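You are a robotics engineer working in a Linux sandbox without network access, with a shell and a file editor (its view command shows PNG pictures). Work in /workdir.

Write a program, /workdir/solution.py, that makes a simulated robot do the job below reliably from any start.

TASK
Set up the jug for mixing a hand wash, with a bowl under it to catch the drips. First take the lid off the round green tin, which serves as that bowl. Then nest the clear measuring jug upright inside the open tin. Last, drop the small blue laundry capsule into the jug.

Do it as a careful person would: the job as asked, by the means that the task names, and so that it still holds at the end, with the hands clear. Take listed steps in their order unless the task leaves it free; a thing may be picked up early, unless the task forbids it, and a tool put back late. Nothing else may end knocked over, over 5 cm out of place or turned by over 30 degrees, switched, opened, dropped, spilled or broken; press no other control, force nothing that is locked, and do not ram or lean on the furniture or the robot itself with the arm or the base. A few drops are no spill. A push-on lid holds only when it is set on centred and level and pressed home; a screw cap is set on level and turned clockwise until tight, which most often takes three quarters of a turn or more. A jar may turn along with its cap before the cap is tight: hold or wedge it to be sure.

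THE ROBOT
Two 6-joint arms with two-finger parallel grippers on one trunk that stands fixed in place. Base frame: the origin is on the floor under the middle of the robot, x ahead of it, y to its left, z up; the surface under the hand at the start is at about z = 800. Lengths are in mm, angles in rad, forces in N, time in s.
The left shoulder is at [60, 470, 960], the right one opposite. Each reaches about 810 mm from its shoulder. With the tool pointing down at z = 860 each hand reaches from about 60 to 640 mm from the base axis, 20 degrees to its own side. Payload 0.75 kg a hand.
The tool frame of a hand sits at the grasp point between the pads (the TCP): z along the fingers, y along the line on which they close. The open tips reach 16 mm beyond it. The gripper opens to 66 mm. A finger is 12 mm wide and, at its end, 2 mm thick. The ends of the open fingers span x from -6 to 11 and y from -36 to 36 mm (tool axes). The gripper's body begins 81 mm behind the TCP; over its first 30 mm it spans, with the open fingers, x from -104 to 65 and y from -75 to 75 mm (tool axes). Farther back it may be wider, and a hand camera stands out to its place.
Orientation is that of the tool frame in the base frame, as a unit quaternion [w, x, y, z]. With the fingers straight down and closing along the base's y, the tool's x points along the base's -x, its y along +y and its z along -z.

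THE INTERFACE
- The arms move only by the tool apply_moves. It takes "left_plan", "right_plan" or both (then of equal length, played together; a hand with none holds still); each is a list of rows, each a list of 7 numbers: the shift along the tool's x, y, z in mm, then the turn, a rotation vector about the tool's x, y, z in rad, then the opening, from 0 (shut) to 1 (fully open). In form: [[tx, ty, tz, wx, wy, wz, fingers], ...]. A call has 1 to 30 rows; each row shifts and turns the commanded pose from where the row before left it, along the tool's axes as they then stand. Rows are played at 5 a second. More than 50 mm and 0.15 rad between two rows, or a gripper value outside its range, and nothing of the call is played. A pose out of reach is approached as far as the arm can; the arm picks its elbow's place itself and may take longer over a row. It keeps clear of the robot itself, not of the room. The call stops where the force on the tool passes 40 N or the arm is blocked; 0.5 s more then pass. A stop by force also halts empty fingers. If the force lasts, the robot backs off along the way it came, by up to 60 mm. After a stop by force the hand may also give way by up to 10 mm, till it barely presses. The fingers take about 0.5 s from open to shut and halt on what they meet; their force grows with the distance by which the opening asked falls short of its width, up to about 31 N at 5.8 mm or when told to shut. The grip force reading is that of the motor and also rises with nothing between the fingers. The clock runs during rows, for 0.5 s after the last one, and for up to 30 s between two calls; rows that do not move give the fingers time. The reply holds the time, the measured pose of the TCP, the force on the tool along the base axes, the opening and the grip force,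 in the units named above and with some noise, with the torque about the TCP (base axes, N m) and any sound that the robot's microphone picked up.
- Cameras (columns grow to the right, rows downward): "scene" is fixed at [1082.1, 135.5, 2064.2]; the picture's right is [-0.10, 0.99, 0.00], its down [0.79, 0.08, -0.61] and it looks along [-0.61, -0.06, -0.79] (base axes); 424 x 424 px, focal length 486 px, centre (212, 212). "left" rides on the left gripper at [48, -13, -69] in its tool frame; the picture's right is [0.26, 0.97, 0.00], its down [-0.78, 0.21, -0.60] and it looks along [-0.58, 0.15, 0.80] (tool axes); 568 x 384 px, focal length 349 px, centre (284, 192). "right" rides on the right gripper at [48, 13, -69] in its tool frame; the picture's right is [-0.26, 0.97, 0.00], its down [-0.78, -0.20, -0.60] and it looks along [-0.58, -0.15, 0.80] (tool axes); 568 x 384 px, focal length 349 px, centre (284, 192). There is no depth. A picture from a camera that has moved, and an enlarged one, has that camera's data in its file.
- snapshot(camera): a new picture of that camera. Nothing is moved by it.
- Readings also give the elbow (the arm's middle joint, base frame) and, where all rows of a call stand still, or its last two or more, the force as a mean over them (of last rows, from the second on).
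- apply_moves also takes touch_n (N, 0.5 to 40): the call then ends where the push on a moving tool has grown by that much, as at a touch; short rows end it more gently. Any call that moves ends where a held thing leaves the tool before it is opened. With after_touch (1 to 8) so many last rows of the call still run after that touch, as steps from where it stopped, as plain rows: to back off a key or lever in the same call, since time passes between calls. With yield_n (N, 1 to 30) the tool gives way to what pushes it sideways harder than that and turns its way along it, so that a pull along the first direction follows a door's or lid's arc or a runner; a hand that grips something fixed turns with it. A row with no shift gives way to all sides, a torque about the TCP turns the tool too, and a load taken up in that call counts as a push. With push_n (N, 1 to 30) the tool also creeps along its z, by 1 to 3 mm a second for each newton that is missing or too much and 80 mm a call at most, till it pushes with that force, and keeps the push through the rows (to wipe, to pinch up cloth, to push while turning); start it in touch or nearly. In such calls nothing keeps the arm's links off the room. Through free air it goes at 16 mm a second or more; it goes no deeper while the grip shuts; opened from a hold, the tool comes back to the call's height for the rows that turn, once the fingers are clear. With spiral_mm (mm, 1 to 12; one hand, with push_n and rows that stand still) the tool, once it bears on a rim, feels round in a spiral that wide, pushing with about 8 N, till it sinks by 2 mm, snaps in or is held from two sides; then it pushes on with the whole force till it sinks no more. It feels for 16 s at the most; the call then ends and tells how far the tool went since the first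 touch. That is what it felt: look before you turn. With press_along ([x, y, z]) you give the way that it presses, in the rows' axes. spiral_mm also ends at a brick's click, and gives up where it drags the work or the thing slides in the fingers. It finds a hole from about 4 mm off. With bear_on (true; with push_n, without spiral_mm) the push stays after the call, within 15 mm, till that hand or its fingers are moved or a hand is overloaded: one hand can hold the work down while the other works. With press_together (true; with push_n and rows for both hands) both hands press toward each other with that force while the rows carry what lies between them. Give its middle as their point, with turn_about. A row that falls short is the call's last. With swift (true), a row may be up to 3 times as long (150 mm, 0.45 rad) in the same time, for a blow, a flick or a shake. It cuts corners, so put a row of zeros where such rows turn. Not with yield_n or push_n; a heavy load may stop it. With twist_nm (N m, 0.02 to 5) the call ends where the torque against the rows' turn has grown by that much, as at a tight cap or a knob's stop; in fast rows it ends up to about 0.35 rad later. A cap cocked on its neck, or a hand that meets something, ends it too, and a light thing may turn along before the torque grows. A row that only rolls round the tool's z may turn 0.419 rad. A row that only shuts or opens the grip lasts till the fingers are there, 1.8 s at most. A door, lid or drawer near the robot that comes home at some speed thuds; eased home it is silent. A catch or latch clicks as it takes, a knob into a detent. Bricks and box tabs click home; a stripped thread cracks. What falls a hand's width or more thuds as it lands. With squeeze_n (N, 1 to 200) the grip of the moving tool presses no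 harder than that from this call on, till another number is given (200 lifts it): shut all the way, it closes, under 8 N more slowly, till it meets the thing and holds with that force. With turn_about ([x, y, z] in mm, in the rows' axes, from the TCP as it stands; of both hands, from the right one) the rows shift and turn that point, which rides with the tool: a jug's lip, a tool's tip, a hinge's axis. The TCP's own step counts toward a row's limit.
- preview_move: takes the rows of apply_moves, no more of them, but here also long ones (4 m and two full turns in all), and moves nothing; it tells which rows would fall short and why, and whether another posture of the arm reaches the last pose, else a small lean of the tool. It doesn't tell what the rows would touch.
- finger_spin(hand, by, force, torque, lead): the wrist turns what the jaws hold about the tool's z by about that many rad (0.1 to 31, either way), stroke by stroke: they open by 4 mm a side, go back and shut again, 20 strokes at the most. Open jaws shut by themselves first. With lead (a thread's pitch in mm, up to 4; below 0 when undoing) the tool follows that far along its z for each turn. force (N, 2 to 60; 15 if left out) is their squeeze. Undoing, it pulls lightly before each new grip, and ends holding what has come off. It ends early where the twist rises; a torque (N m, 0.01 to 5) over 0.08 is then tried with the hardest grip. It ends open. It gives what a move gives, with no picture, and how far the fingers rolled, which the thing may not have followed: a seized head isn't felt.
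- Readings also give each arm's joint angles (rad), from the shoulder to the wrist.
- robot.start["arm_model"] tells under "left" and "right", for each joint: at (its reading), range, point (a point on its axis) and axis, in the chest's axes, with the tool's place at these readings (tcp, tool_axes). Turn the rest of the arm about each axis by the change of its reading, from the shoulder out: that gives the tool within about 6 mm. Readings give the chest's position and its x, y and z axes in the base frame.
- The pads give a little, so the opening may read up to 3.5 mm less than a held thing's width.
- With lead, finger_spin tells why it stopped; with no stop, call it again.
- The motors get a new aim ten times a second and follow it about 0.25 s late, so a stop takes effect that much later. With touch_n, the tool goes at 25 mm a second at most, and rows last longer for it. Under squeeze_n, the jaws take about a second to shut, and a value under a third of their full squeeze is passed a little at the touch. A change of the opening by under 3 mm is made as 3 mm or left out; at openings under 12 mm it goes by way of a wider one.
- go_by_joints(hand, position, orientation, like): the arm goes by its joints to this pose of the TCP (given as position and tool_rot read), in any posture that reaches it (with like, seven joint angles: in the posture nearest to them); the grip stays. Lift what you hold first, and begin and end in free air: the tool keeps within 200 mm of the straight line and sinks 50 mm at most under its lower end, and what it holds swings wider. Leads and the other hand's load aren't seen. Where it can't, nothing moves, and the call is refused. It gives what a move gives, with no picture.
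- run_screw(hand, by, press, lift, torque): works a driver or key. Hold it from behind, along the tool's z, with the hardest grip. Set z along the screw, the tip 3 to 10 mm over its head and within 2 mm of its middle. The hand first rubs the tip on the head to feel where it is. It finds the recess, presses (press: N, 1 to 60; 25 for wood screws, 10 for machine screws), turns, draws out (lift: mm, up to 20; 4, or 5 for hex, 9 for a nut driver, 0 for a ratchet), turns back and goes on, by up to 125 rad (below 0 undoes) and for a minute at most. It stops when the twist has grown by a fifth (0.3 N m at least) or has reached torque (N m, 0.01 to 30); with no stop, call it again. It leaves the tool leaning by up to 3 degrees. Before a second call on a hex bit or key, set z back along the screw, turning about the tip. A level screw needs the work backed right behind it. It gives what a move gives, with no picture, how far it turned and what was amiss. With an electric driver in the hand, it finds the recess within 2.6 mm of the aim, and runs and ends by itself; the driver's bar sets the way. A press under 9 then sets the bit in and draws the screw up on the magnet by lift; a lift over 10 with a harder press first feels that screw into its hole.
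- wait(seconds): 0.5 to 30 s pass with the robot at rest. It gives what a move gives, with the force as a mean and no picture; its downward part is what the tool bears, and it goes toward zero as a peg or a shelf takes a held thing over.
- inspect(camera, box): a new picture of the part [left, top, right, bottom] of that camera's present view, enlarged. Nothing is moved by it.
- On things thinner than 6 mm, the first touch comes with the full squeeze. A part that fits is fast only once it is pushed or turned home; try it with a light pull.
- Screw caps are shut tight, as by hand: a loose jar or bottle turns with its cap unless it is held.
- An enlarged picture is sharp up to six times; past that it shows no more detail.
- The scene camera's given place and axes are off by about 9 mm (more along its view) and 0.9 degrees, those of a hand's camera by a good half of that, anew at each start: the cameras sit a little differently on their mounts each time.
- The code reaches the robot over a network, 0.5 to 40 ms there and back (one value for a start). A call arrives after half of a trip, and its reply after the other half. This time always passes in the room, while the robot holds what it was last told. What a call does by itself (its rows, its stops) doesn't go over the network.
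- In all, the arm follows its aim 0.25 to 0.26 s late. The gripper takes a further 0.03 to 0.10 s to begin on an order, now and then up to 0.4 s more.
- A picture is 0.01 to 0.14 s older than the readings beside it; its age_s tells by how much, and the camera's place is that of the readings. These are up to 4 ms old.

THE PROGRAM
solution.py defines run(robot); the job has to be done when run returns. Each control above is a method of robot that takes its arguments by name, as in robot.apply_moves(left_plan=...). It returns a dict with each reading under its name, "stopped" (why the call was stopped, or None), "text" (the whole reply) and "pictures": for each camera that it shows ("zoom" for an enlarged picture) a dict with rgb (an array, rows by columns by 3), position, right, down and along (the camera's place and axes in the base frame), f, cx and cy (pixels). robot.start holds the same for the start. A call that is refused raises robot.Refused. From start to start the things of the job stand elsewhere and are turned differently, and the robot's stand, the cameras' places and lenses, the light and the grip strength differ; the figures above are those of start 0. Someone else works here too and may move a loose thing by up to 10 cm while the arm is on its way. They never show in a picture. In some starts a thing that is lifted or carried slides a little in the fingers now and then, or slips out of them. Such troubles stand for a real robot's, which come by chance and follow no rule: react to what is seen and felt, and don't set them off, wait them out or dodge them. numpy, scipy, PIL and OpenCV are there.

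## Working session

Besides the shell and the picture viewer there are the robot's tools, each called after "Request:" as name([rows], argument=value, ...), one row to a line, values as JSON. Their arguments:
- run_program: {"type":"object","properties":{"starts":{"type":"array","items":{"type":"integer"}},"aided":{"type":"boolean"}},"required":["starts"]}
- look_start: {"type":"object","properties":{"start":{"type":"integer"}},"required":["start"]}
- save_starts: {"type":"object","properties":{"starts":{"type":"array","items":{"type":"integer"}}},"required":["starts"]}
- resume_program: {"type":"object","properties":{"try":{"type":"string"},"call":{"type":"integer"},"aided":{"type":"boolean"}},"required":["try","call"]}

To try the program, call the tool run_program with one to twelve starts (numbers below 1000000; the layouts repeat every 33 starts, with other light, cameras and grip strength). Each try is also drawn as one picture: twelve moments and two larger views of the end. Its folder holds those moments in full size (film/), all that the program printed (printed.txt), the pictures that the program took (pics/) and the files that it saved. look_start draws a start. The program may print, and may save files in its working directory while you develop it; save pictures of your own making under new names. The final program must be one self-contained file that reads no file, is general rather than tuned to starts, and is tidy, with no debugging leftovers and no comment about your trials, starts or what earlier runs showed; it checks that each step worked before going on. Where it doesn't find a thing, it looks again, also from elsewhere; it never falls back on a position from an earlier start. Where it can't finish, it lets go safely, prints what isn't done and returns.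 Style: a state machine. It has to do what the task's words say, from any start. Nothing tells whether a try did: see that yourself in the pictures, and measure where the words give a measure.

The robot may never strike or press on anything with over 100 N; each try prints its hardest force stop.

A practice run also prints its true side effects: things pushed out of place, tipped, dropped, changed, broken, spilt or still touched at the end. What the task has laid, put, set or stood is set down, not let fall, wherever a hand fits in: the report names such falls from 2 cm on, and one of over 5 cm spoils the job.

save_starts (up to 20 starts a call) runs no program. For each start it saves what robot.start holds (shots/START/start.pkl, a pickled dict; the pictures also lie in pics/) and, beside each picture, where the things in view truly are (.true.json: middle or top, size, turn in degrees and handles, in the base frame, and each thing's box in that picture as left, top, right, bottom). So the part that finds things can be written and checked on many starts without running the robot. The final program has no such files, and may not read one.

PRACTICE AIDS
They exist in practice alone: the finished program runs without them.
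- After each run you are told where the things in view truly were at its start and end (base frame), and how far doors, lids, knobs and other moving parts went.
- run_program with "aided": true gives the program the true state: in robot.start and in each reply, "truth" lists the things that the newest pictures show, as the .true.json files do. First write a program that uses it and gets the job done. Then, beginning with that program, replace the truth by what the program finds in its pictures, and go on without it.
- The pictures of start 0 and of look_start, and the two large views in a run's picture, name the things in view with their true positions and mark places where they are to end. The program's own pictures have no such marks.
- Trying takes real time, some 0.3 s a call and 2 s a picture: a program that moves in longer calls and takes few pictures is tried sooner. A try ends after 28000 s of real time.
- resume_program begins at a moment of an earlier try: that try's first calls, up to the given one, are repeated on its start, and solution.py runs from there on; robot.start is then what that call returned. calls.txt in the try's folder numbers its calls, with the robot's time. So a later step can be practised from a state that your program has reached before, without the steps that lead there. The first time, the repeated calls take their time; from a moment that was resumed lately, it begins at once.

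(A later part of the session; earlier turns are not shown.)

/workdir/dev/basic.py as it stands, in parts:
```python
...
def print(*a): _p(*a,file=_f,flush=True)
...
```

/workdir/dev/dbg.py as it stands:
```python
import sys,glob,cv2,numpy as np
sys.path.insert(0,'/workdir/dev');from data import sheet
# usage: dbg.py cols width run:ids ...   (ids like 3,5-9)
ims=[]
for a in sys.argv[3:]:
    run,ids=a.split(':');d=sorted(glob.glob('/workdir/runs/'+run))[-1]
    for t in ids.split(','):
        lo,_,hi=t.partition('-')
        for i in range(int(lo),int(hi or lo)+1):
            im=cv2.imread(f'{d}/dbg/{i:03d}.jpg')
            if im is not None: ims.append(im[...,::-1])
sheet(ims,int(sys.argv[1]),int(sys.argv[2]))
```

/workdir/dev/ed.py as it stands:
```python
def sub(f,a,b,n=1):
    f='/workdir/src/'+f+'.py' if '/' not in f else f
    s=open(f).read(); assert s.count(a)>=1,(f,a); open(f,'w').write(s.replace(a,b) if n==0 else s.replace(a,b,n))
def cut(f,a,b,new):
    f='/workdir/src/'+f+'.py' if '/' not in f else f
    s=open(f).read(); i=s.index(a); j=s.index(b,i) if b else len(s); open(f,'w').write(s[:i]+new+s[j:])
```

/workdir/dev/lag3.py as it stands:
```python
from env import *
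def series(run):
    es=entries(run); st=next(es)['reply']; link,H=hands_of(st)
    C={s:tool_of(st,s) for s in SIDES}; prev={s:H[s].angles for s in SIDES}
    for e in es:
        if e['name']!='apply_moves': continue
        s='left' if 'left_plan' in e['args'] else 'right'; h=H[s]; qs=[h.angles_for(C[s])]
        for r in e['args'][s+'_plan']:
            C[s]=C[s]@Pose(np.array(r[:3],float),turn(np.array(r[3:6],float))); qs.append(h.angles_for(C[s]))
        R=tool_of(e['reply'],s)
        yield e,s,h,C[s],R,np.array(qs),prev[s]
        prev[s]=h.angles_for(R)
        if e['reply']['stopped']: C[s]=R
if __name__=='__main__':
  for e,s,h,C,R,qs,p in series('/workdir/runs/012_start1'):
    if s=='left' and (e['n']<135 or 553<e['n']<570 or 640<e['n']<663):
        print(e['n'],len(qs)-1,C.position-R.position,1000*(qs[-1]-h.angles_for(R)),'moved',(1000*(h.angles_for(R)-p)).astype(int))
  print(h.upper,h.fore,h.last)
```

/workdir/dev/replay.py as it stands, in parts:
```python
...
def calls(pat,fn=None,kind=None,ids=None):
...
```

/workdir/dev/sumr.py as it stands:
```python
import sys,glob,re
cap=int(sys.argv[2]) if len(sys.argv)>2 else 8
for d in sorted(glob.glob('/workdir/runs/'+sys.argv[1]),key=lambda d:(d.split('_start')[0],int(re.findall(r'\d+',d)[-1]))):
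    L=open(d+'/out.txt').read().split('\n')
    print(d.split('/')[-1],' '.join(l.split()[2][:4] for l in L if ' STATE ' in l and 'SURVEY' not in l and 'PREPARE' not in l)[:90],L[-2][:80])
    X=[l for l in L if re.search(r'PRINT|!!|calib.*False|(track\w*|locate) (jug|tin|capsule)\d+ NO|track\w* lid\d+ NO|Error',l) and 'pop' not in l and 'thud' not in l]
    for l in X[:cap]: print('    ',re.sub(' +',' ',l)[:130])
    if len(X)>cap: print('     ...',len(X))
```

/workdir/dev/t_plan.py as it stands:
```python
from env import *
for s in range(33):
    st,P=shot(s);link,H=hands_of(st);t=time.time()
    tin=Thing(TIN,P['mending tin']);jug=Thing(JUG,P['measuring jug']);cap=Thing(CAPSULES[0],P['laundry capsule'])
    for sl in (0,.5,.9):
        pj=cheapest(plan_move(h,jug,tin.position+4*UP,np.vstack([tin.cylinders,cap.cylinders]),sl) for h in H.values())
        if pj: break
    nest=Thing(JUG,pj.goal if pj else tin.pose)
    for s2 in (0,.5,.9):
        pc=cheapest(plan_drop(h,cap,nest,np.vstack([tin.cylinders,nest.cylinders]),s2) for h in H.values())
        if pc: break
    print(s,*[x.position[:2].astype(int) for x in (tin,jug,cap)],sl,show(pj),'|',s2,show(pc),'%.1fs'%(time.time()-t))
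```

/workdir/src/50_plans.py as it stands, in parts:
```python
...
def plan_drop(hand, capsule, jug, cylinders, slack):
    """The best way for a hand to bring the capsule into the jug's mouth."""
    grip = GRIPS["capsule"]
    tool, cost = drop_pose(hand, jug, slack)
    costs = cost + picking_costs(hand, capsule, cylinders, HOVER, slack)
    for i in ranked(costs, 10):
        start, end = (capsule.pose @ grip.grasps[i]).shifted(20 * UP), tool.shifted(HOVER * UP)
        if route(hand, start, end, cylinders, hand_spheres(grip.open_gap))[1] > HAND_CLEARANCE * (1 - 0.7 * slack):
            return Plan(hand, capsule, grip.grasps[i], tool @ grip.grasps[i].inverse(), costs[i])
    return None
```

```bash
cd /workdir/dev; sed -i 's/GRIPS\["capsule"\]/GRIPS[capsule.kind]/' ../src/50_plans.py; timeout 500 python3 t_plan.py | tr -s ' ' | sed 's/ az *[-0-9]*//g; s/ [0-9.]*s$//' | cut -c1-150; cd ..; cat src/*.py dev/t_debug.py > solution.py
```

```text
0 [ 370 -344] [ 326 -134] [485 -98] 0 r c 0.0 l-0.20 q5 -1.3 | 0 r c 1.8 l 0.15 q5 -0.2
1 [ 448 -130] [317 126] [458 -9] 0 r c 0.7 l-0.60 q5 -2.3 | 0 l c 6.5 l-0.45 q5 -2.5
2 [ 370 -174] [293 15] [474 30] 0 r c 0.0 l-0.20 q5 -2.0 | 0 r c 3.9 l-0.60 q5 -2.4
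3 [ 370 -147] [326 128] [502 -40] 0 r c 0.8 l-0.70 q5 -2.4 | 0 l c 7.1 l-0.60 q5 2.6
4 [320 -86] [299 169] [432 130] 0 l c 0.3 l-0.50 q5 -1.8 | 0 l c 3.5 l-0.15 q5 1.9
5 [370 41] [326 424] [440 161] 0 l c 0.0 l-0.20 q5 -0.0 | 0 l c 2.4 l-0.30 q5 -1.2
6 [ 320 -167] [271 104] [437 10] 0 r c 0.3 l-0.50 q5 2.1 | 0 r c 2.6 l 0.30 q5 -0.3
7 [320 -9] [404 253] [437 -31] 0 l c 0.0 l-0.20 q5 2.5 | 0 r c 4.6 l-0.60 q5 1.4
8 [ 370 -299] [ 338 -125] [ 499 -115] 0 r c 0.0 l-0.20 q5 -2.1 | 0 r c 1.7 l-0.30 q5 2.0
9 [370 13] [448 251] [492 -10] 0 l c 0.1 l-0.30 q5 -2.5 | 0 r c 7.7 l-0.60 q5 1.7
10 [ 320 -187] [371 69] [ 465 -173] 0 r c 0.4 l-0.50 q5 -2.3 | 0 r c 1.9 l-0.30 q5 1.1
11 [370 35] [298 398] [379 162] 0 l c 0.0 l-0.20 q5 -1.3 | 0 l c 4.1 l-0.60 q5 -1.3
12 [370 -83] [353 233] [514 161] 0 l c 0.5 l-0.60 q5 -1.7 | 0 l c 3.9 l-0.15 q5 2.1
13 [ 370 -276] [312 -1] [ 525 -136] 0 r c 0.0 l-0.20 q5 -2.1 | 0 r c 1.7 l-0.30 q5 -2.3
14 [ 370 -204] [324 139] [ 525 -140] 0 r c 1.0 l-0.70 q5 -2.0 | 0 r c 2.6 l 0.15 q5 0.8
15 [ 320 -130] [300 46] [471 -59] 0 r c 0.1 l-0.30 q5 2.5 | 0 r c 2.6 l-0.45 q5 1.5
16 [ 422 -130] [357 227] [530 8] 0.9 --- | 0 l c 6.4 l-0.60 q5 2.7
17 [ 370 -325] [329 -6] [ 538 -150] 0 r c 0.0 l-0.20 q5 1.9 | 0 r c 1.7 l-0.30 q5 2.2
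18 [ 420 -146] [461 118] [ 532 -123] 0 r c 2.3 l-0.80 q5 -2.4 | 0.9 ---
19 [ 370 -265] [341 65] [519 -98] 0 r c 0.3 l-0.40 q5 -2.5 | 0 r c 1.9 l-0.30 q5 2.2
20 [370 -76] [352 117] [508 12] 0 l c 0.5 l-0.50 q5 -2.3 | 0 l c 5.2 l-0.60 q5 -2.0
21 [370 -28] [349 247] [488 139] 0 l c 0.1 l-0.40 q5 2.4 | 0 l c 3.2 l-0.15 q5 -2.4
22 [370 -47] [337 335] [523 217] 0 l c 0.3 l-0.40 q5 -1.9 | 0 l c 3.4 l-0.15 q5 1.7
23 [370 -39] [331 267] [469 183] 0 l c 0.3 l-0.40 q5 -0.9 | 0 l c 3.3 l-0.15 q5 -1.8
24 [ 420 -248] [384 35] [ 569 -213] 0 r c 0.3 l-0.40 q5 2.0 | 0 r c 3.1 l-0.45 q5 1.4
25 [470 -97] [444 125] [571 135] 0 l c 1.9 l-0.80 q5 -1.4 | 0 l c 5.3 l-0.45 q5 2.3
26 [420 -43] [352 177] [592 -40] 0 l c 0.4 l-0.50 q5 -1.6 | 0 r c 6.6 l-0.60 q5 2.5
27 [ 401 -130] [363 117] [517 102] 0 r c 1.0 l-0.70 q5 -2.4 | 0 l c 5.3 l-0.30 q5 2.7
28 [370 -84] [361 233] [495 103] 0 l c 0.5 l-0.60 q5 -1.2 | 0 l c 4.0 l-0.30 q5 -1.8
29 [ 370 -210] [322 68] [ 516 -226] 0 r c 0.2 l-0.40 q5 -2.0 | 0 r c 2.5 l-0.45 q5 1.2
30 [440 -80] [474 161] [508 52] 0 l c 1.0 l-0.70 q5 2.1 | 0 l c 5.2 l-0.45 q5 -2.1
31 [ 370 -105] [436 97] [501 -87] 0 l c 0.8 l-0.60 q5 2.2 | 0.9 r c 5.2 l 0.00 q5 -0.1
32 [ 320 -303] [284 -45] [ 485 -107] 0 r c 0.0 l-0.20 q5 2.5 | 0 r c 1.8 l 0.15 q5 0.2
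```

Request:
run_program(starts=[1,16,18,31], aided=true)

```text
start 1: the program ran to its end; ended at 517 s after 313 calls; force stops 0; side effects: none; picture: runs/013_start1/film.png
truly, at the start (base frame, mm): mending tin middle [448.0, -130.0, 830.0], turned -90.0 degrees; measuring jug middle [305.0, 120.0, 872.0], turned -154.0 degrees; laundry capsule middle [458.0, -9.0, 809.0], turned 27.0 degrees; lid middle [448.0, -130.0, 863.0], turned -90.0 degrees
truly, at the end (base frame, mm): mending tin middle [447.0, -128.0, 830.0], turned -91.0 degrees; measuring jug middle [423.0, -126.0, 876.0], turned -161.0 degrees; laundry capsule middle [480.0, -8.0, 809.0], turned 24.0 degrees; lid middle [348.0, -305.0, 817.0], turned -81.0 degrees; dial middle [520.0, -690.0, 848.0], turned to 0.0 degrees (shut 0.0, open 355.0); lint roller middle [260.0, -750.0, 826.0], turned -78.0 degrees; ruler middle [360.0, -750.0, 801.0], turned -94.0 degrees; pencil middle [420.0, -730.0, 804.0], turned -81.0 degrees; chevron reflector middle [504.0, -380.0, 800.0], its own corners [[477.0, -342.0, 800.0], [477.0, -418.0, 800.0], [540.0, -380.0, 800.0], [540.0, -380.0, 800.0]], 100% lying open; kitchen timer middle [520.0, -690.0, 817.0], turned -102.0 degrees
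truly, parts that move: dial turns from 0 (shut) to 355 (open) degrees: 0 at the start, 0 to 0 on the way, 0 at the end
DROP_CAPSULE: the jug is no longer where it was
DROP_CAPSULE: the jug is no longer where it was
DROP_CAPSULE: the jug is no longer where it was
DROP_CAPSULE: the jug is no longer where it was
Not done: drop the capsule into the jug.

start 16: the program ran to its end; ended at 715 s after 401 calls; force stops 0; side effects: mending tin was pushed out of place; picture: runs/013_start16/film.png
truly, at the start (base frame, mm): mending tin middle [422.0, -130.0, 830.0], turned -90.0 degrees; measuring jug middle [352.0, 215.0, 872.0], turned -113.0 degrees; laundry capsule middle [530.0, 8.0, 809.0], turned 160.0 degrees; lid middle [422.0, -130.0, 863.0], turned -90.0 degrees; thread spool middle [522.0, 270.0, 821.0], turned -90.0 degrees
truly, at the end (base frame, mm): mending tin middle [505.0, -505.0, 830.0], turned -79.0 degrees; measuring jug middle [413.0, -129.0, 872.0], turned -61.0 degrees; laundry capsule middle [530.0, 8.0, 809.0], turned 160.0 degrees; lid middle [354.0, -520.0, 817.0], turned -112.0 degrees; lint roller middle [310.0, -750.0, 826.0], turned -78.0 degrees; ruler middle [410.0, -750.0, 801.0], turned -94.0 degrees; pencil middle [470.0, -730.0, 804.0], turned -81.0 degrees; dial middle [570.0, -690.0, 848.0], turned to 0.0 degrees (shut 0.0, open 355.0)
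truly, parts that move: dial turns from 0 (shut) to 355 (open) degrees: 0 at the start, 0 to 0 on the way, 0 at the end
NEST_JUG: the tin is not under the jug
NEST_JUG: the tin is not under the jug
NEST_JUG: the tin is not under the jug
NEST_JUG: the tin is not under the jug
Not done: nest the jug in the tin.
Not done: drop the capsule into the jug.

start 18: the program ran to its end; ended at 809 s after 401 calls; force stops 2, the hardest at 40 N; side effects: none; picture: runs/013_start18/film.png
truly, at the start (base frame, mm): mending tin middle [420.0, -146.0, 830.0], turned -90.0 degrees; measuring jug middle [449.0, 112.0, 872.0], turned -153.0 degrees; laundry capsule middle [532.0, -123.0, 809.0], turned -118.0 degrees; lid middle [420.0, -146.0, 863.0], turned -90.0 degrees; thread spool middle [520.0, 254.0, 821.0], turned -90.0 degrees
truly, at the end (base frame, mm): mending tin middle [417.0, -145.0, 830.0], turned -90.0 degrees; measuring jug middle [393.0, -145.0, 876.0], turned -154.0 degrees; laundry capsule middle [529.0, -126.0, 809.0], turned -128.0 degrees; lint roller middle [360.0, -600.0, 826.0], turned -78.0 degrees; ruler middle [460.0, -600.0, 801.0], turned -94.0 degrees; pencil middle [520.0, -580.0, 804.0], turned -81.0 degrees; lid middle [489.0, -336.0, 817.0], turned -96.0 degrees; linen spray bottle trigger middle [620.0, -729.0, 980.0], turned to -0.0 degrees (shut 0.0, open 20.0); dial middle [620.0, -540.0, 848.0], turned to 0.0 degrees (shut 0.0, open 355.0)
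truly, parts that move: dial turns from 0 (shut) to 355 (open) degrees: 0 at the start, 0 to 0 on the way, 0 at the end; linen spray bottle trigger turns from 0 (shut) to 20 (open) degrees: -0 at the start, -0 to -0 on the way, -0 at the end
FREE_CAPSULE: the capsule is no longer where it was
NEST_JUG: the left arm stopped: stopped in row 6 (left hand): the force on the tool passed its limit at 40 N (the readings are from after the stop); the commanded pose is now the measured one
NEST_JUG: the right arm stopped: stopped in row 1 (right hand): the force on the tool passed its limit at 40 N (the readings are from after the stop); the commanded pose is now the measured one
NEST_JUG: the tin is not under the jug
NEST_JUG: the jug is no longer where it was
FREE_CAPSULE: the capsule is out of reach
FREE_CAPSULE: the capsule is out of reach
DROP_CAPSULE: the jug is no longer where it was
FREE_CAPSULE: the capsule is out of reach
FREE_CAPSULE: the capsule is out of reach
Not done: drop the capsule into the jug.

start 31: the program ran to its end; ended at 454 s after 274 calls; force stops 0; side effects: none; picture: runs/013_start31/film.png
truly, at the start (base frame, mm): mending tin middle [370.0, -105.0, 830.0], turned -90.0 degrees; measuring jug middle [450.0, 94.0, 872.0], turned -16.0 degrees; laundry capsule middle [501.0, -87.0, 809.0], turned 60.0 degrees; lid middle [370.0, -105.0, 863.0], turned -90.0 degrees; thread spool middle [470.0, 295.0, 821.0], turned -90.0 degrees
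truly, at the end (base frame, mm): mending tin middle [366.0, -109.0, 830.0], turned -90.0 degrees; measuring jug middle [368.0, -123.0, 876.0], turned -86.0 degrees; laundry capsule middle [465.0, -168.0, 809.0], turned 111.0 degrees; lid middle [443.0, -286.0, 817.0], turned -97.0 degrees; chevron reflector middle [554.0, -480.0, 800.0], its own corners [[527.0, -442.0, 800.0], [527.0, -518.0, 800.0], [590.0, -480.0, 800.0], [590.0, -480.0, 800.0]], 100% lying open
DROP_CAPSULE: the capsule is no longer where it was
DROP_CAPSULE: the jug is no longer where it was
DROP_CAPSULE: the jug is no longer where it was
DROP_CAPSULE: the jug is no longer where it was
DROP_CAPSULE: the jug is no longer where it was
Not done: drop the capsule into the jug.
```

```bash
cd /workdir && python3 dev/sumr.py '013*'
```

```text
013_start1 OPEN NEST DROP RECO DROP RECO DROP RECO DROP RECO WITH 313 END t=517
     73 #26 track_held jug0 NO 0.47/0.09 [323.3 113.1 812.6] tilt 2.0 yaw -157 err [ 14.4 -10.4 0.6] 0.7s
     76 #27 track_held jug0 NO 0.39/0.11 [ 448.7 -142.7 871.4] tilt 1.8 yaw -166 err [ 8.8 -7.1 2.4] 0.7s
     78 #29 track_held jug0 NO 0.48/0.08 [ 439.1 -139.2 875.2] tilt 4.6 yaw -166 err [ 2.2 -10.6 2.2] 0.7s
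     80 #31 track_held jug0 NO 0.56/0.08 [ 439.4 -137.1 840.7] tilt 2.7 yaw -166 err [ 7.5 -10.5 1.7] 0.8s
     82 #33 track_held jug0 NO 0.41/0.08 [ 445.8 -141.4 840.2] tilt 2.4 yaw -165 err [ 9.1 -11.1 1.2] 0.8s
     83 #35 track_held jug0 NO 0.52/0.08 [ 447. -141.2 840.7] tilt 2.2 yaw -165 err [ 9.2 -11.9 1.7] 0.7s
     135 #55 track jug0 NO 0.44/0.36 [ 437.2 -118.1 767.3] tilt 1.6 yaw -100 err [ 1. 3.4 -36.7] 0.5s
     135 PRINT DROP_CAPSULE: the jug is no longer where it was
     ... 15
013_start16 OPEN NEST PASS NEST RECO NEST PASS NEST RECO NEST PASS NEST RECO NEST PASS NEST RECO WITH 401 END t=715
     73 #24 track_held jug0 NO 0.44/0.26 [363.1 223.6 814.1] tilt 3.0 yaw -114 err [ 2.5 -5.6 1.1] 0.5s
     76 #25 track_held jug0 NO 0.48/0.26 [421.9 159.2 878.8] tilt 3.2 yaw -115 err [ 3.1 -6. 1.8] 0.5s
     119 #42 track_held jug0 NO 0.49/0.10 [420.9 166. 807.4] tilt 2.8 yaw -109 err [ 4.5 7.5 11.4] 0.6s
     122 #43 track_held jug0 NO 0.68/0.15 [ 406.9 -105.8 877.7] tilt 15.0 yaw -59 err [-8.4 12.4 32.7] 0.6s
     122 #44 track tin0 NO 0.01/0.11 [ 445.9 -132.4 799.9] tilt 0.1 yaw 0 err [14.9 72.6 -0.1] 1.1s
     122 #45 track tin0 NO 0.33/0.24 [ 321.9 -193. 808.4] tilt 0.2 yaw 0 err [-109.1 12. 8.4] 1.9s
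     122 PRINT NEST_JUG: the tin is not under the jug
     125 #46 track_held jug0 NO 0.70/0.15 [422.1 197.2 823.7] tilt 13.2 yaw -109 err [ 7. 13.8 28.7] 0.6s
     ... 33
013_start18 OPEN NEST FREE RECO NEST RECO NEST RECO NEST RECO NEST RECO NEST PASS NEST DROP FREE RECO  401 END t=809
     19 #5 locate capsule0 NO 0.56/1.00 [ 529.4 -129.1 826.8] tilt 0.3 yaw 102 err [-2.6 -6.1 26.8] 0.2s
     74 #27 track capsule0 NO 0.56/0.88 [ 536.4 -129.6 799.9] tilt 1.1 yaw 62 err [ 1.4 -4.6 1.9] 0.3s
     74 PRINT FREE_CAPSULE: the capsule is no longer where it was
     87 #33 locate capsule0 NO 0.58/1.00 [ 532.1 -131. 823.7] tilt 0.0 yaw 20 err [-1.9 -4. 23.7] 0.2s
     103 #40 track_held jug0 NO 0.45/0.19 [ 425.7 -148.8 875.9] tilt 3.9 yaw -105 err [ 1.5 -7.7 7.9] 0.5s
     105 #42 track_held jug0 NO 0.45/0.20 [ 423.7 -147.8 870.5] tilt 0.5 yaw -105 err [ 1.2 -4.6 2.5] 0.5s
     106 !! ['stopped in row 6 (left hand): the force on the tool passed its limit at 40 N (the readings are from after the stop); the 
     106 PRINT NEST_JUG: the left arm stopped: stopped in row 6 (left hand): the force on the tool passed its limit at 40 N (the readin
     ... 46
013_start31 OPEN NEST DROP RECO DROP RECO DROP RECO DROP RECO DROP RECO WITH 274 END t=454
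     56 #20 locate capsule0 NO 0.54/1.00 [492.9 -82.9 827.7] tilt 0.4 yaw 34 err [-8.1 4.1 27.7] 0.2s
     56 #21 locate capsule0 NO 0.59/1.00 [492.4 -80.5 838. ] tilt 0.3 yaw 84 err [-8.6 6.5 38. ] 0.1s
     73 #28 track_held jug0 NO 0.62/0.12 [430.4 91.9 817.8] tilt 0.6 yaw -16 err [-3.1 -6. 4.8] 0.5s
     76 #29 track_held jug0 NO 0.67/0.12 [ 354.9 -109.9 874.8] tilt 1.1 yaw -85 err [-6.9 -1.8 1.8] 0.5s
     78 #31 track_held jug0 NO 0.57/0.12 [ 358.3 -111.1 873.5] tilt 0.3 yaw -86 err [-5.7 -1. 0.5] 0.6s
     80 #33 track_held jug0 NO 0.73/0.12 [ 358.7 -111. 840.9] tilt 0.6 yaw -86 err [-6.3 -1. 0.9] 0.5s
     81 #35 track_held jug0 NO 0.73/0.12 [ 358.6 -110.6 840.2] tilt 0.7 yaw -85 err [-6.4 -1.5 1.2] 0.6s
     102 #43 track capsule0 NO 0.00/1.00 [502.7 -91.3 800. ] tilt 0.1 yaw 59 err [16.7 75.7 -0. ] 0.4s
     ... 19
```

```bash
cd /workdir && cat > dev/lg.sh <<'E'
#!/bin/bash
# lg.sh run from to [grep]
awk -v a=$2 -v b=$3 '$1+0>=a && $1+0<=b' /workdir/runs/$1/out.txt | grep -E "${4:-.}" | sed -E 's/([0-9]{2,})\.[0-9]?([] ])/\1\2/g; s/ [0-9.]+s$//; s/\[ +/[/g' | tr -s ' ' | cut -c1-135 | head -${5:-70}
E
chmod +x dev/lg.sh; dev/lg.sh 013_start1 100 140; dev/lg.sh 013_start1 140 320 "jug"; python3 dev/dbg.py 3 480 '013_start1:35,39,54,55' '013_start18:5,27,40' '013_start16:24,43'
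```

```text
100 fly r [442 -21 1042] miss [-0.9 0.7 0.8] q [0.9 0.7 0.8 -0.2 1.2 -2.7]
101 #40 locate capsule0 ok 0.93/1.00 [461 -17 796] tilt 0.1 yaw 25 err [3.3 -8.2 -3.1]
101 #41 locate capsule0 ok 0.68/1.00 [457 -10 786] tilt 0.4 yaw 26 err [-0.5 -1.4 -13]
101 #42 locate capsule0 ok 0.66/1.00 [455 -12 816] tilt 0.2 yaw 25 err [-2.1 -3.7 16]
101 STATE DROP_CAPSULE t=165
101 PLAN drop capsule left cost 6.8 lean -0.60 az 79 goal [441 -128 942] q [-0.8 1. 1. -0.5 0.7 -2.3] offs [-1.3 -1.9 3.8]
103 fly r [279 -500 1150] miss [-0.8 -2.7 -2.4] q [-0.3 -0.2 1.5 0.1 1.9 -0.3]
105 fly l [459 -10 876] miss [9.2 0.2 3.5] q [-0.8 1. 0.9 -0.4 0.8 -2.4]
106 grip 60 60 [468 -9.8 876]
107 #43 track capsule0 ok 0.93/1.00 [459 -6. 792] tilt 0.1 yaw 25 err [1.4 3. -7.4]
108 move l [457 1.2 846] miss [6.1 0.8 3.8] F [13 -14 -0.3] gap 60 str 529
109 #44 track capsule0 ok 0.91/1.00 [458 -7.2 792] tilt 0.2 yaw 25 err [0.3 1.8 -7.1]
110 move l [456 -0. 817 ] miss [7.7 0.3 6.3] F [6.1 -3.7 12] gap 60 str 526
111 #45 track capsule0 ok 0.89/0.94 [459 -10 790] tilt 0.3 yaw 25 err [-0.7 1.5 -7.6]
112 move l [457 -3.3 814] miss [-1.2 1.7 -4.3] F [2.4 -1.8 12 ] gap 59 str 525
113 #46 track capsule0 ok 0.90/0.94 [457 -13 792] tilt 0.2 yaw 24 err [0.7 1.6 -6.9]
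114 move l [456 -6.2 816] miss [4.8 -6. 9.1] F [-15 14 0.9] gap 60 str 533
115 #47 track capsule0 ok 0.81/1.00 [455 -14 793 ] tilt 0.2 yaw 24 err [0.1 1.6 -7. ]
116 move l [453 -7.1 817] miss [4.9 -0.9 0.6] F [18 -15 -4.7] gap 60 str 530
117 #48 track capsule0 ok 0.85/0.94 [454 -14 793 ] tilt 0.4 yaw 23 err [-0.1 1.6 -7. ]
118 move l [453 -7.1 809] miss [0.7 -1.4 3. ] F [4. -4.1 4.9] gap 60 str 527
119 #49 track capsule0 ok 0.90/1.00 [455 -14 793] tilt 0.8 yaw 23 err [-0. 1.3 -6.9]
120 move l [453 -7.3 809] miss [2.7 1.5 1.2] F [6.2 -4.8 4.5] gap 60 str 526
121 #50 track capsule0 ok 0.91/0.88 [454 -14 793] tilt 1.0 yaw 24 err [-0.2 1.3 -6.4]
122 grip 0.0 35 [457 -4.8 809]
123 move l [457 -4.8 827] miss [6.3 -2.1 -1.6] F [-3.6 2.5 -9.9] gap 34 str 533
127 #51 track jug0 ok 0.77/0.27 [445 -113 798] tilt 1.0 yaw -101 err [8.7 6.6 -5.9]
128 move l [436 -110 989 ] miss [2.8 0. -6.9] F [16 -29 1.9] gap 34 str 564
129 #52 track jug0 ok 0.60/0.27 [440 -118 788] tilt 0.7 yaw -100 err [4.5 2.3 -15]
130 move l [433 -110 979] miss [3.2 1.2 -0.8] F [16 -27 0.7] gap 34 str 560
131 #53 track jug0 ok 0.61/0.26 [438 -119 779] tilt 1.3 yaw -100 err [2.6 1.2 -24]
132 move l [430 -110 969] miss [1.3 0.7 1. ] F [14 -26 -0.9] gap 34 str 553
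133 #54 track jug0 ok 0.59/0.30 [437 -118 774] tilt 0.9 yaw -100 err [1.7 1.9 -29]
134 move l [430 -109 929] miss [3. -2.7 12] F [1. -3.7 14] gap 34 str 546
135 #55 track jug0 NO 0.44/0.36 [437 -118 767] tilt 1.6 yaw -100 err [1. 3.4 -36]
135 PRINT DROP_CAPSULE: the jug is no longer where it was
135 STATE RECOVER t=218
140 move l [453 -7. 820 ] miss [1.4 4. -9. ] F [4.8 -3.8 5.3] gap 34 str 526
155 #59 locate jug0 ok 0.65/0.78 [441 -129 820] tilt 0.8 yaw -121 err [4.7 -8.5 16]
185 #74 track jug0 NO 0.51/0.27 [442 -118 813] tilt 1.2 yaw -121 err [6.1 2.9 9.7]
185 PRINT DROP_CAPSULE: the jug is no longer where it was
203 #78 locate jug0 ok 0.65/0.80 [440 -130 819] tilt 0.9 yaw -141 err [3.9 -8.6 15]
235 #93 track jug0 ok 0.72/0.25 [441 -116 800] tilt 0.7 yaw -141 err [5.3 5.1 -3.4]
237 #94 track jug0 ok 0.59/0.27 [441 -113 800] tilt 1.6 yaw -141 err [5.5 8.3 -3.9]
239 #95 track jug0 ok 0.61/0.27 [442 -114 800] tilt 1.3 yaw -141 err [6.3 7.4 -3.7]
241 #96 track jug0 NO 0.33/0.35 [442 -115 795] tilt 7.0 yaw -141 err [6.1 5.8 -8.3]
241 PRINT DROP_CAPSULE: the jug is no longer where it was
261 #100 locate jug0 ok 0.68/0.86 [439 -129 820] tilt 0.5 yaw 47 err [2.9 -7.8 16]
290 #113 track jug0 ok 0.71/0.24 [441 -120 798] tilt 1.3 yaw 47 err [5.6 0.8 -5.5]
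292 #114 track jug0 ok 0.60/0.27 [440 -119 791] tilt 1.2 yaw 47 err [4.5 1.7 -12]
294 #115 track jug0 ok 0.66/0.26 [439 -119 786] tilt 0.8 yaw 47 err [3.6 2.5 -17]
296 #116 track jug0 ok 0.58/0.24 [438 -117 778] tilt 0.5 yaw 47 err [2.5 3.7 -25]
298 #117 track jug0 NO 0.55/0.26 [438 -117 776] tilt 0.9 yaw 47 err [1.8 3.8 -27]
298 PRINT DROP_CAPSULE: the jug is no longer where it was
313 PRINT Not done: drop the capsule into the jug.
```

View /workdir/v/a.png

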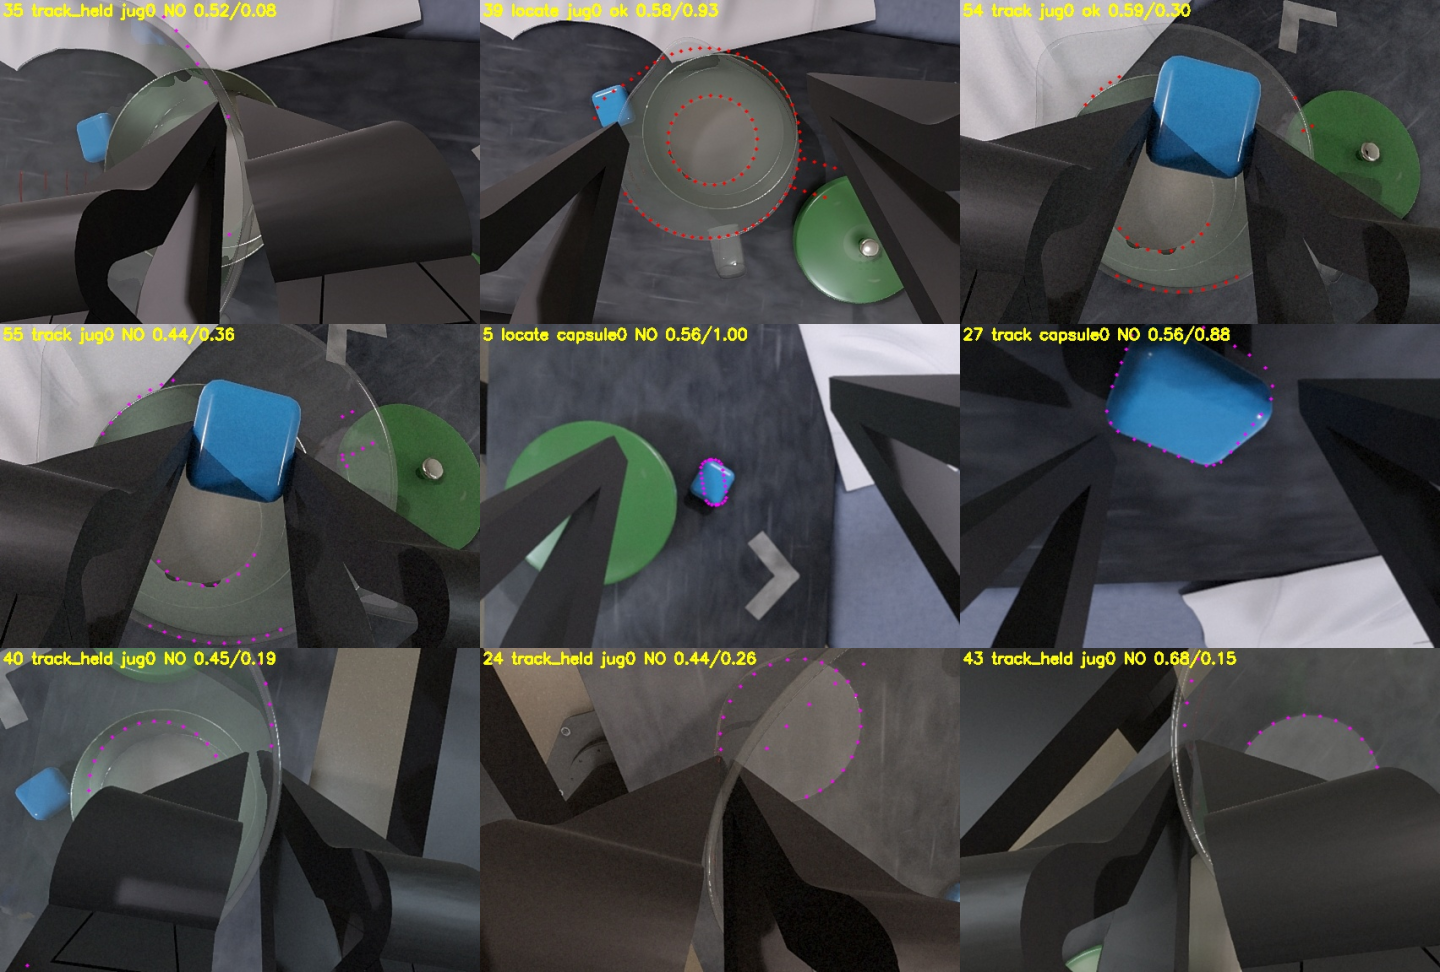

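```bash
cd /workdir
dev/lg.sh 013_start18 92 107; dev/lg.sh 013_start18 107 400 "PLAN|STATE [NPFD]|PRINT|grip 0" | cut -c1-120;  dev/lg.sh 013_start16 116 122; python3 - <<'E'
import pickle
for s in (0,1,2,3,4,5):
    st=pickle.load(open(f'/workdir/shots/{s}/start.pkl','rb'));print(s,*[(st[h+'_position'],st[h+'_tool_rot']) for h in('left','right')])
E
```

```text
92 move l [428 165 969] miss [3.2 -2.3 -7. ] F [19 -7.2 1.1] gap 44 str 531
93 #36 track jug0 ok 0.92/0.35 [464 119 802] tilt 0.0 yaw -153 err [2.7 0.9 2.7]
94 move l [428 165 940] miss [0.7 -0.8 -1.2] F [5. -2.5 6.4] gap 44 str 520
95 #37 track jug0 ok 0.95/0.29 [465 118 802] tilt 0.2 yaw -153 err [3.6 0.5 2.8]
96 move l [429 165 932] miss [0.1 -1.7 0.2] F [-2.2 2.5 14] gap 44 str 520
97 #38 track jug0 ok 0.97/0.29 [465 119 803] tilt 0.3 yaw -153 err [4.1 -0.3 3.8]
98 grip 0.0 8.8 [429 163 929]
99 move l [429 163 947] miss [8.5 -2.3 3.2] F [-10 3.4 -7.7] gap 6.1 str 534
100 #39 track_held jug0 ok 0.74/0.19 [459 104 823 ] tilt 7.6 yaw -155 err [-7.7 -11 16 ]
101 move l [430 164 1006] miss [8.4 -1. 5.9] F [0.3 0.2 -9.1] gap 6.1 str 547
102 move l [363 -137 1006] miss [5.9 -1.3 -1.1] F [-18 30 -9.2] gap 6.1 str 591
103 #40 track_held jug0 NO 0.45/0.19 [425 -148 875] tilt 3.9 yaw -105 err [1.5 -7.7 7.9]
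103 #41 track tin0 ok 0.76/0.41 [421 -145 796] tilt 0.3 yaw -0 err [1.3 0.7 -3.6]
104 move l [363 -143 1006] miss [3.1 -2.8 -6.7] F [-7.8 15 -4.6] gap 6.1 str 604
105 #42 track_held jug0 NO 0.45/0.20 [423 -147 870] tilt 0.5 yaw -105 err [1.2 -4.6 2.5]
105 #43 track tin0 ok 0.75/0.43 [420 -145 796] tilt 0.4 yaw -0 err [0.7 0.5 -3.7]
106 !! ['stopped in row 6 (left hand): the force on the tool passed its limit at 40 N (the readings are from after the stop); the comma
106 PRINT NEST_JUG: the left arm stopped: stopped in row 6 (left hand): the force on the tool passed its limit at 40 N (the readings ar
106 STATE RECOVER t=198
130 STATE NEST_JUG t=248
130 PLAN nest jug right cost 2.7 lean -0.90 az 89 goal [421 -148 804 ] q [1. 1. 0.8 -0.6 0.6 -2.3] offs [-0.9 -2.2 -1.2]
151 PRINT NEST_JUG: the right arm stopped: stopped in row 1 (right hand): the force on the tool passed its limit at 40 N
164 STATE NEST_JUG t=307
164 PLAN nest jug right cost 3.0 lean -0.90 az -29 goal [423 -155 804 ] q [0.9 1. 0.8 0.7 0.6 2.2] offs [-0.3 -1.8 -0.6]
182 grip 0.0 8.2 [411 118 933 ]
187 PRINT NEST_JUG: the tin is not under the jug
208 STATE NEST_JUG t=384
208 PLAN nest jug right cost 3.5 lean -0.90 az -29 goal [421 -148 804 ] q [1. 1. 0.8 0.6 0.6 2.4] offs [-0.9 -2.3 -1.4]
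211 PRINT NEST_JUG: the jug is no longer where it was
224 STATE NEST_JUG t=423
224 STATE PASS_JUG t=423
226 PLAN put_aside jug left cost 0.0 lean -0.30 az -91 goal [450 60 800] q [-0.6 0.4 1.6 0.2 0.9 2.1] offs [1.1 0. -1. ]
249 grip 0.0 3.1 [430 256 935]
275 STATE NEST_JUG t=516
275 PLAN nest jug right cost 0.9 lean -0.70 az 79 goal [420 -149 804 ] q [0.9 0.8 1. -0.5 0.8 -2.3] offs [-1. -2.3 -1.3]
300 grip 0.0 5.0 [472 -18 930]
330 STATE DROP_CAPSULE t=594
330 STATE FREE_CAPSULE t=594
330 PRINT FREE_CAPSULE: the capsule is out of reach
343 STATE DROP_CAPSULE t=642
343 STATE FREE_CAPSULE t=642
343 PRINT FREE_CAPSULE: the capsule is out of reach
351 STATE DROP_CAPSULE t=680
351 PLAN drop capsule right cost 7.3 lean -0.75 az -112 goal [412 -140 911] q [0.4 1.4 0.4 0.8 1.5 1.3] offs [-0.6 -2.3 
367 grip 0.0 47 [536 -135 817]
371 PRINT DROP_CAPSULE: the jug is no longer where it was
392 STATE DROP_CAPSULE t=749
392 STATE FREE_CAPSULE t=749
392 PRINT FREE_CAPSULE: the capsule is out of reach
400 STATE DROP_CAPSULE t=786
400 STATE FREE_CAPSULE t=786
400 PRINT FREE_CAPSULE: the capsule is out of reach
116 #41 track jug0 ok 0.94/0.29 [423 163 803] tilt 0.1 yaw -108 err [4.2 -1.4 3.1]
117 grip 0.0 8.5 [367 160 936]
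118 move r [367 160 954] miss [-2.3 -1.8 -11] F [-0.9 -1.4 -9. ] gap 6.7 str 569
119 #42 track_held jug0 NO 0.49/0.10 [420 166 807] tilt 2.8 yaw -109 err [4.5 7.5 11]
120 move r [365 163 1013] miss [-2.6 0.5 -7.7] F [-16 -27 -6.4] gap 6.7 str 588
121 move r [389 -177 1013] miss [1.6 0.2 -8.5] F [-7.2 -1.5 -2.6] gap 3.5 str 509
122 #43 track_held jug0 NO 0.68/0.15 [406 -105 877] tilt 15 yaw -59 err [-8.4 12 32]
122 #44 track tin0 NO 0.01/0.11 [445 -132 799] tilt 0.1 yaw 0 err [14 72 -0.1]
122 #45 track tin0 NO 0.33/0.24 [321 -193 808] tilt 0.2 yaw 0 err [-109 12 8.4]
122 PRINT NEST_JUG: the tin is not under the jug
122 STATE RECOVER t=221
0 ([300.3, 469.9, 1158.2], [-0.003, -0.001, 1.0, 0.001]) ([263.4, -370.0, 1133.3], [-0.002, -0.001, 1.0, -0.002])
1 ([275.7, 91.9, 1130.5], [-0.003, 0.0, 1.0, 0.006]) ([271.3, -100.6, 1131.2], [-0.004, -0.002, 1.0, -0.004])
2 ([280.3, 76.7, 1130.9], [-0.002, 0.0, 1.0, 0.005]) ([313.3, -165.1, 1131.6], [-0.003, 0.0, 1.0, -0.004])
3 ([270.1, 104.9, 1131.1], [-0.004, 0.002, 1.0, 0.005]) ([269.6, -107.3, 1131.0], [-0.003, 0.0, 1.0, -0.005])
4 ([309.9, 172.7, 1131.8], [-0.004, 0.001, 1.0, 0.003]) ([283.5, -62.7, 1130.5], [-0.003, -0.001, 1.0, -0.005])
5 ([312.2, 440.0, 1133.3], [-0.003, 0.0, 1.0, 0.001]) ([300.3, -469.9, 1158.1], [-0.004, -0.001, 1.0, 0.001])
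```

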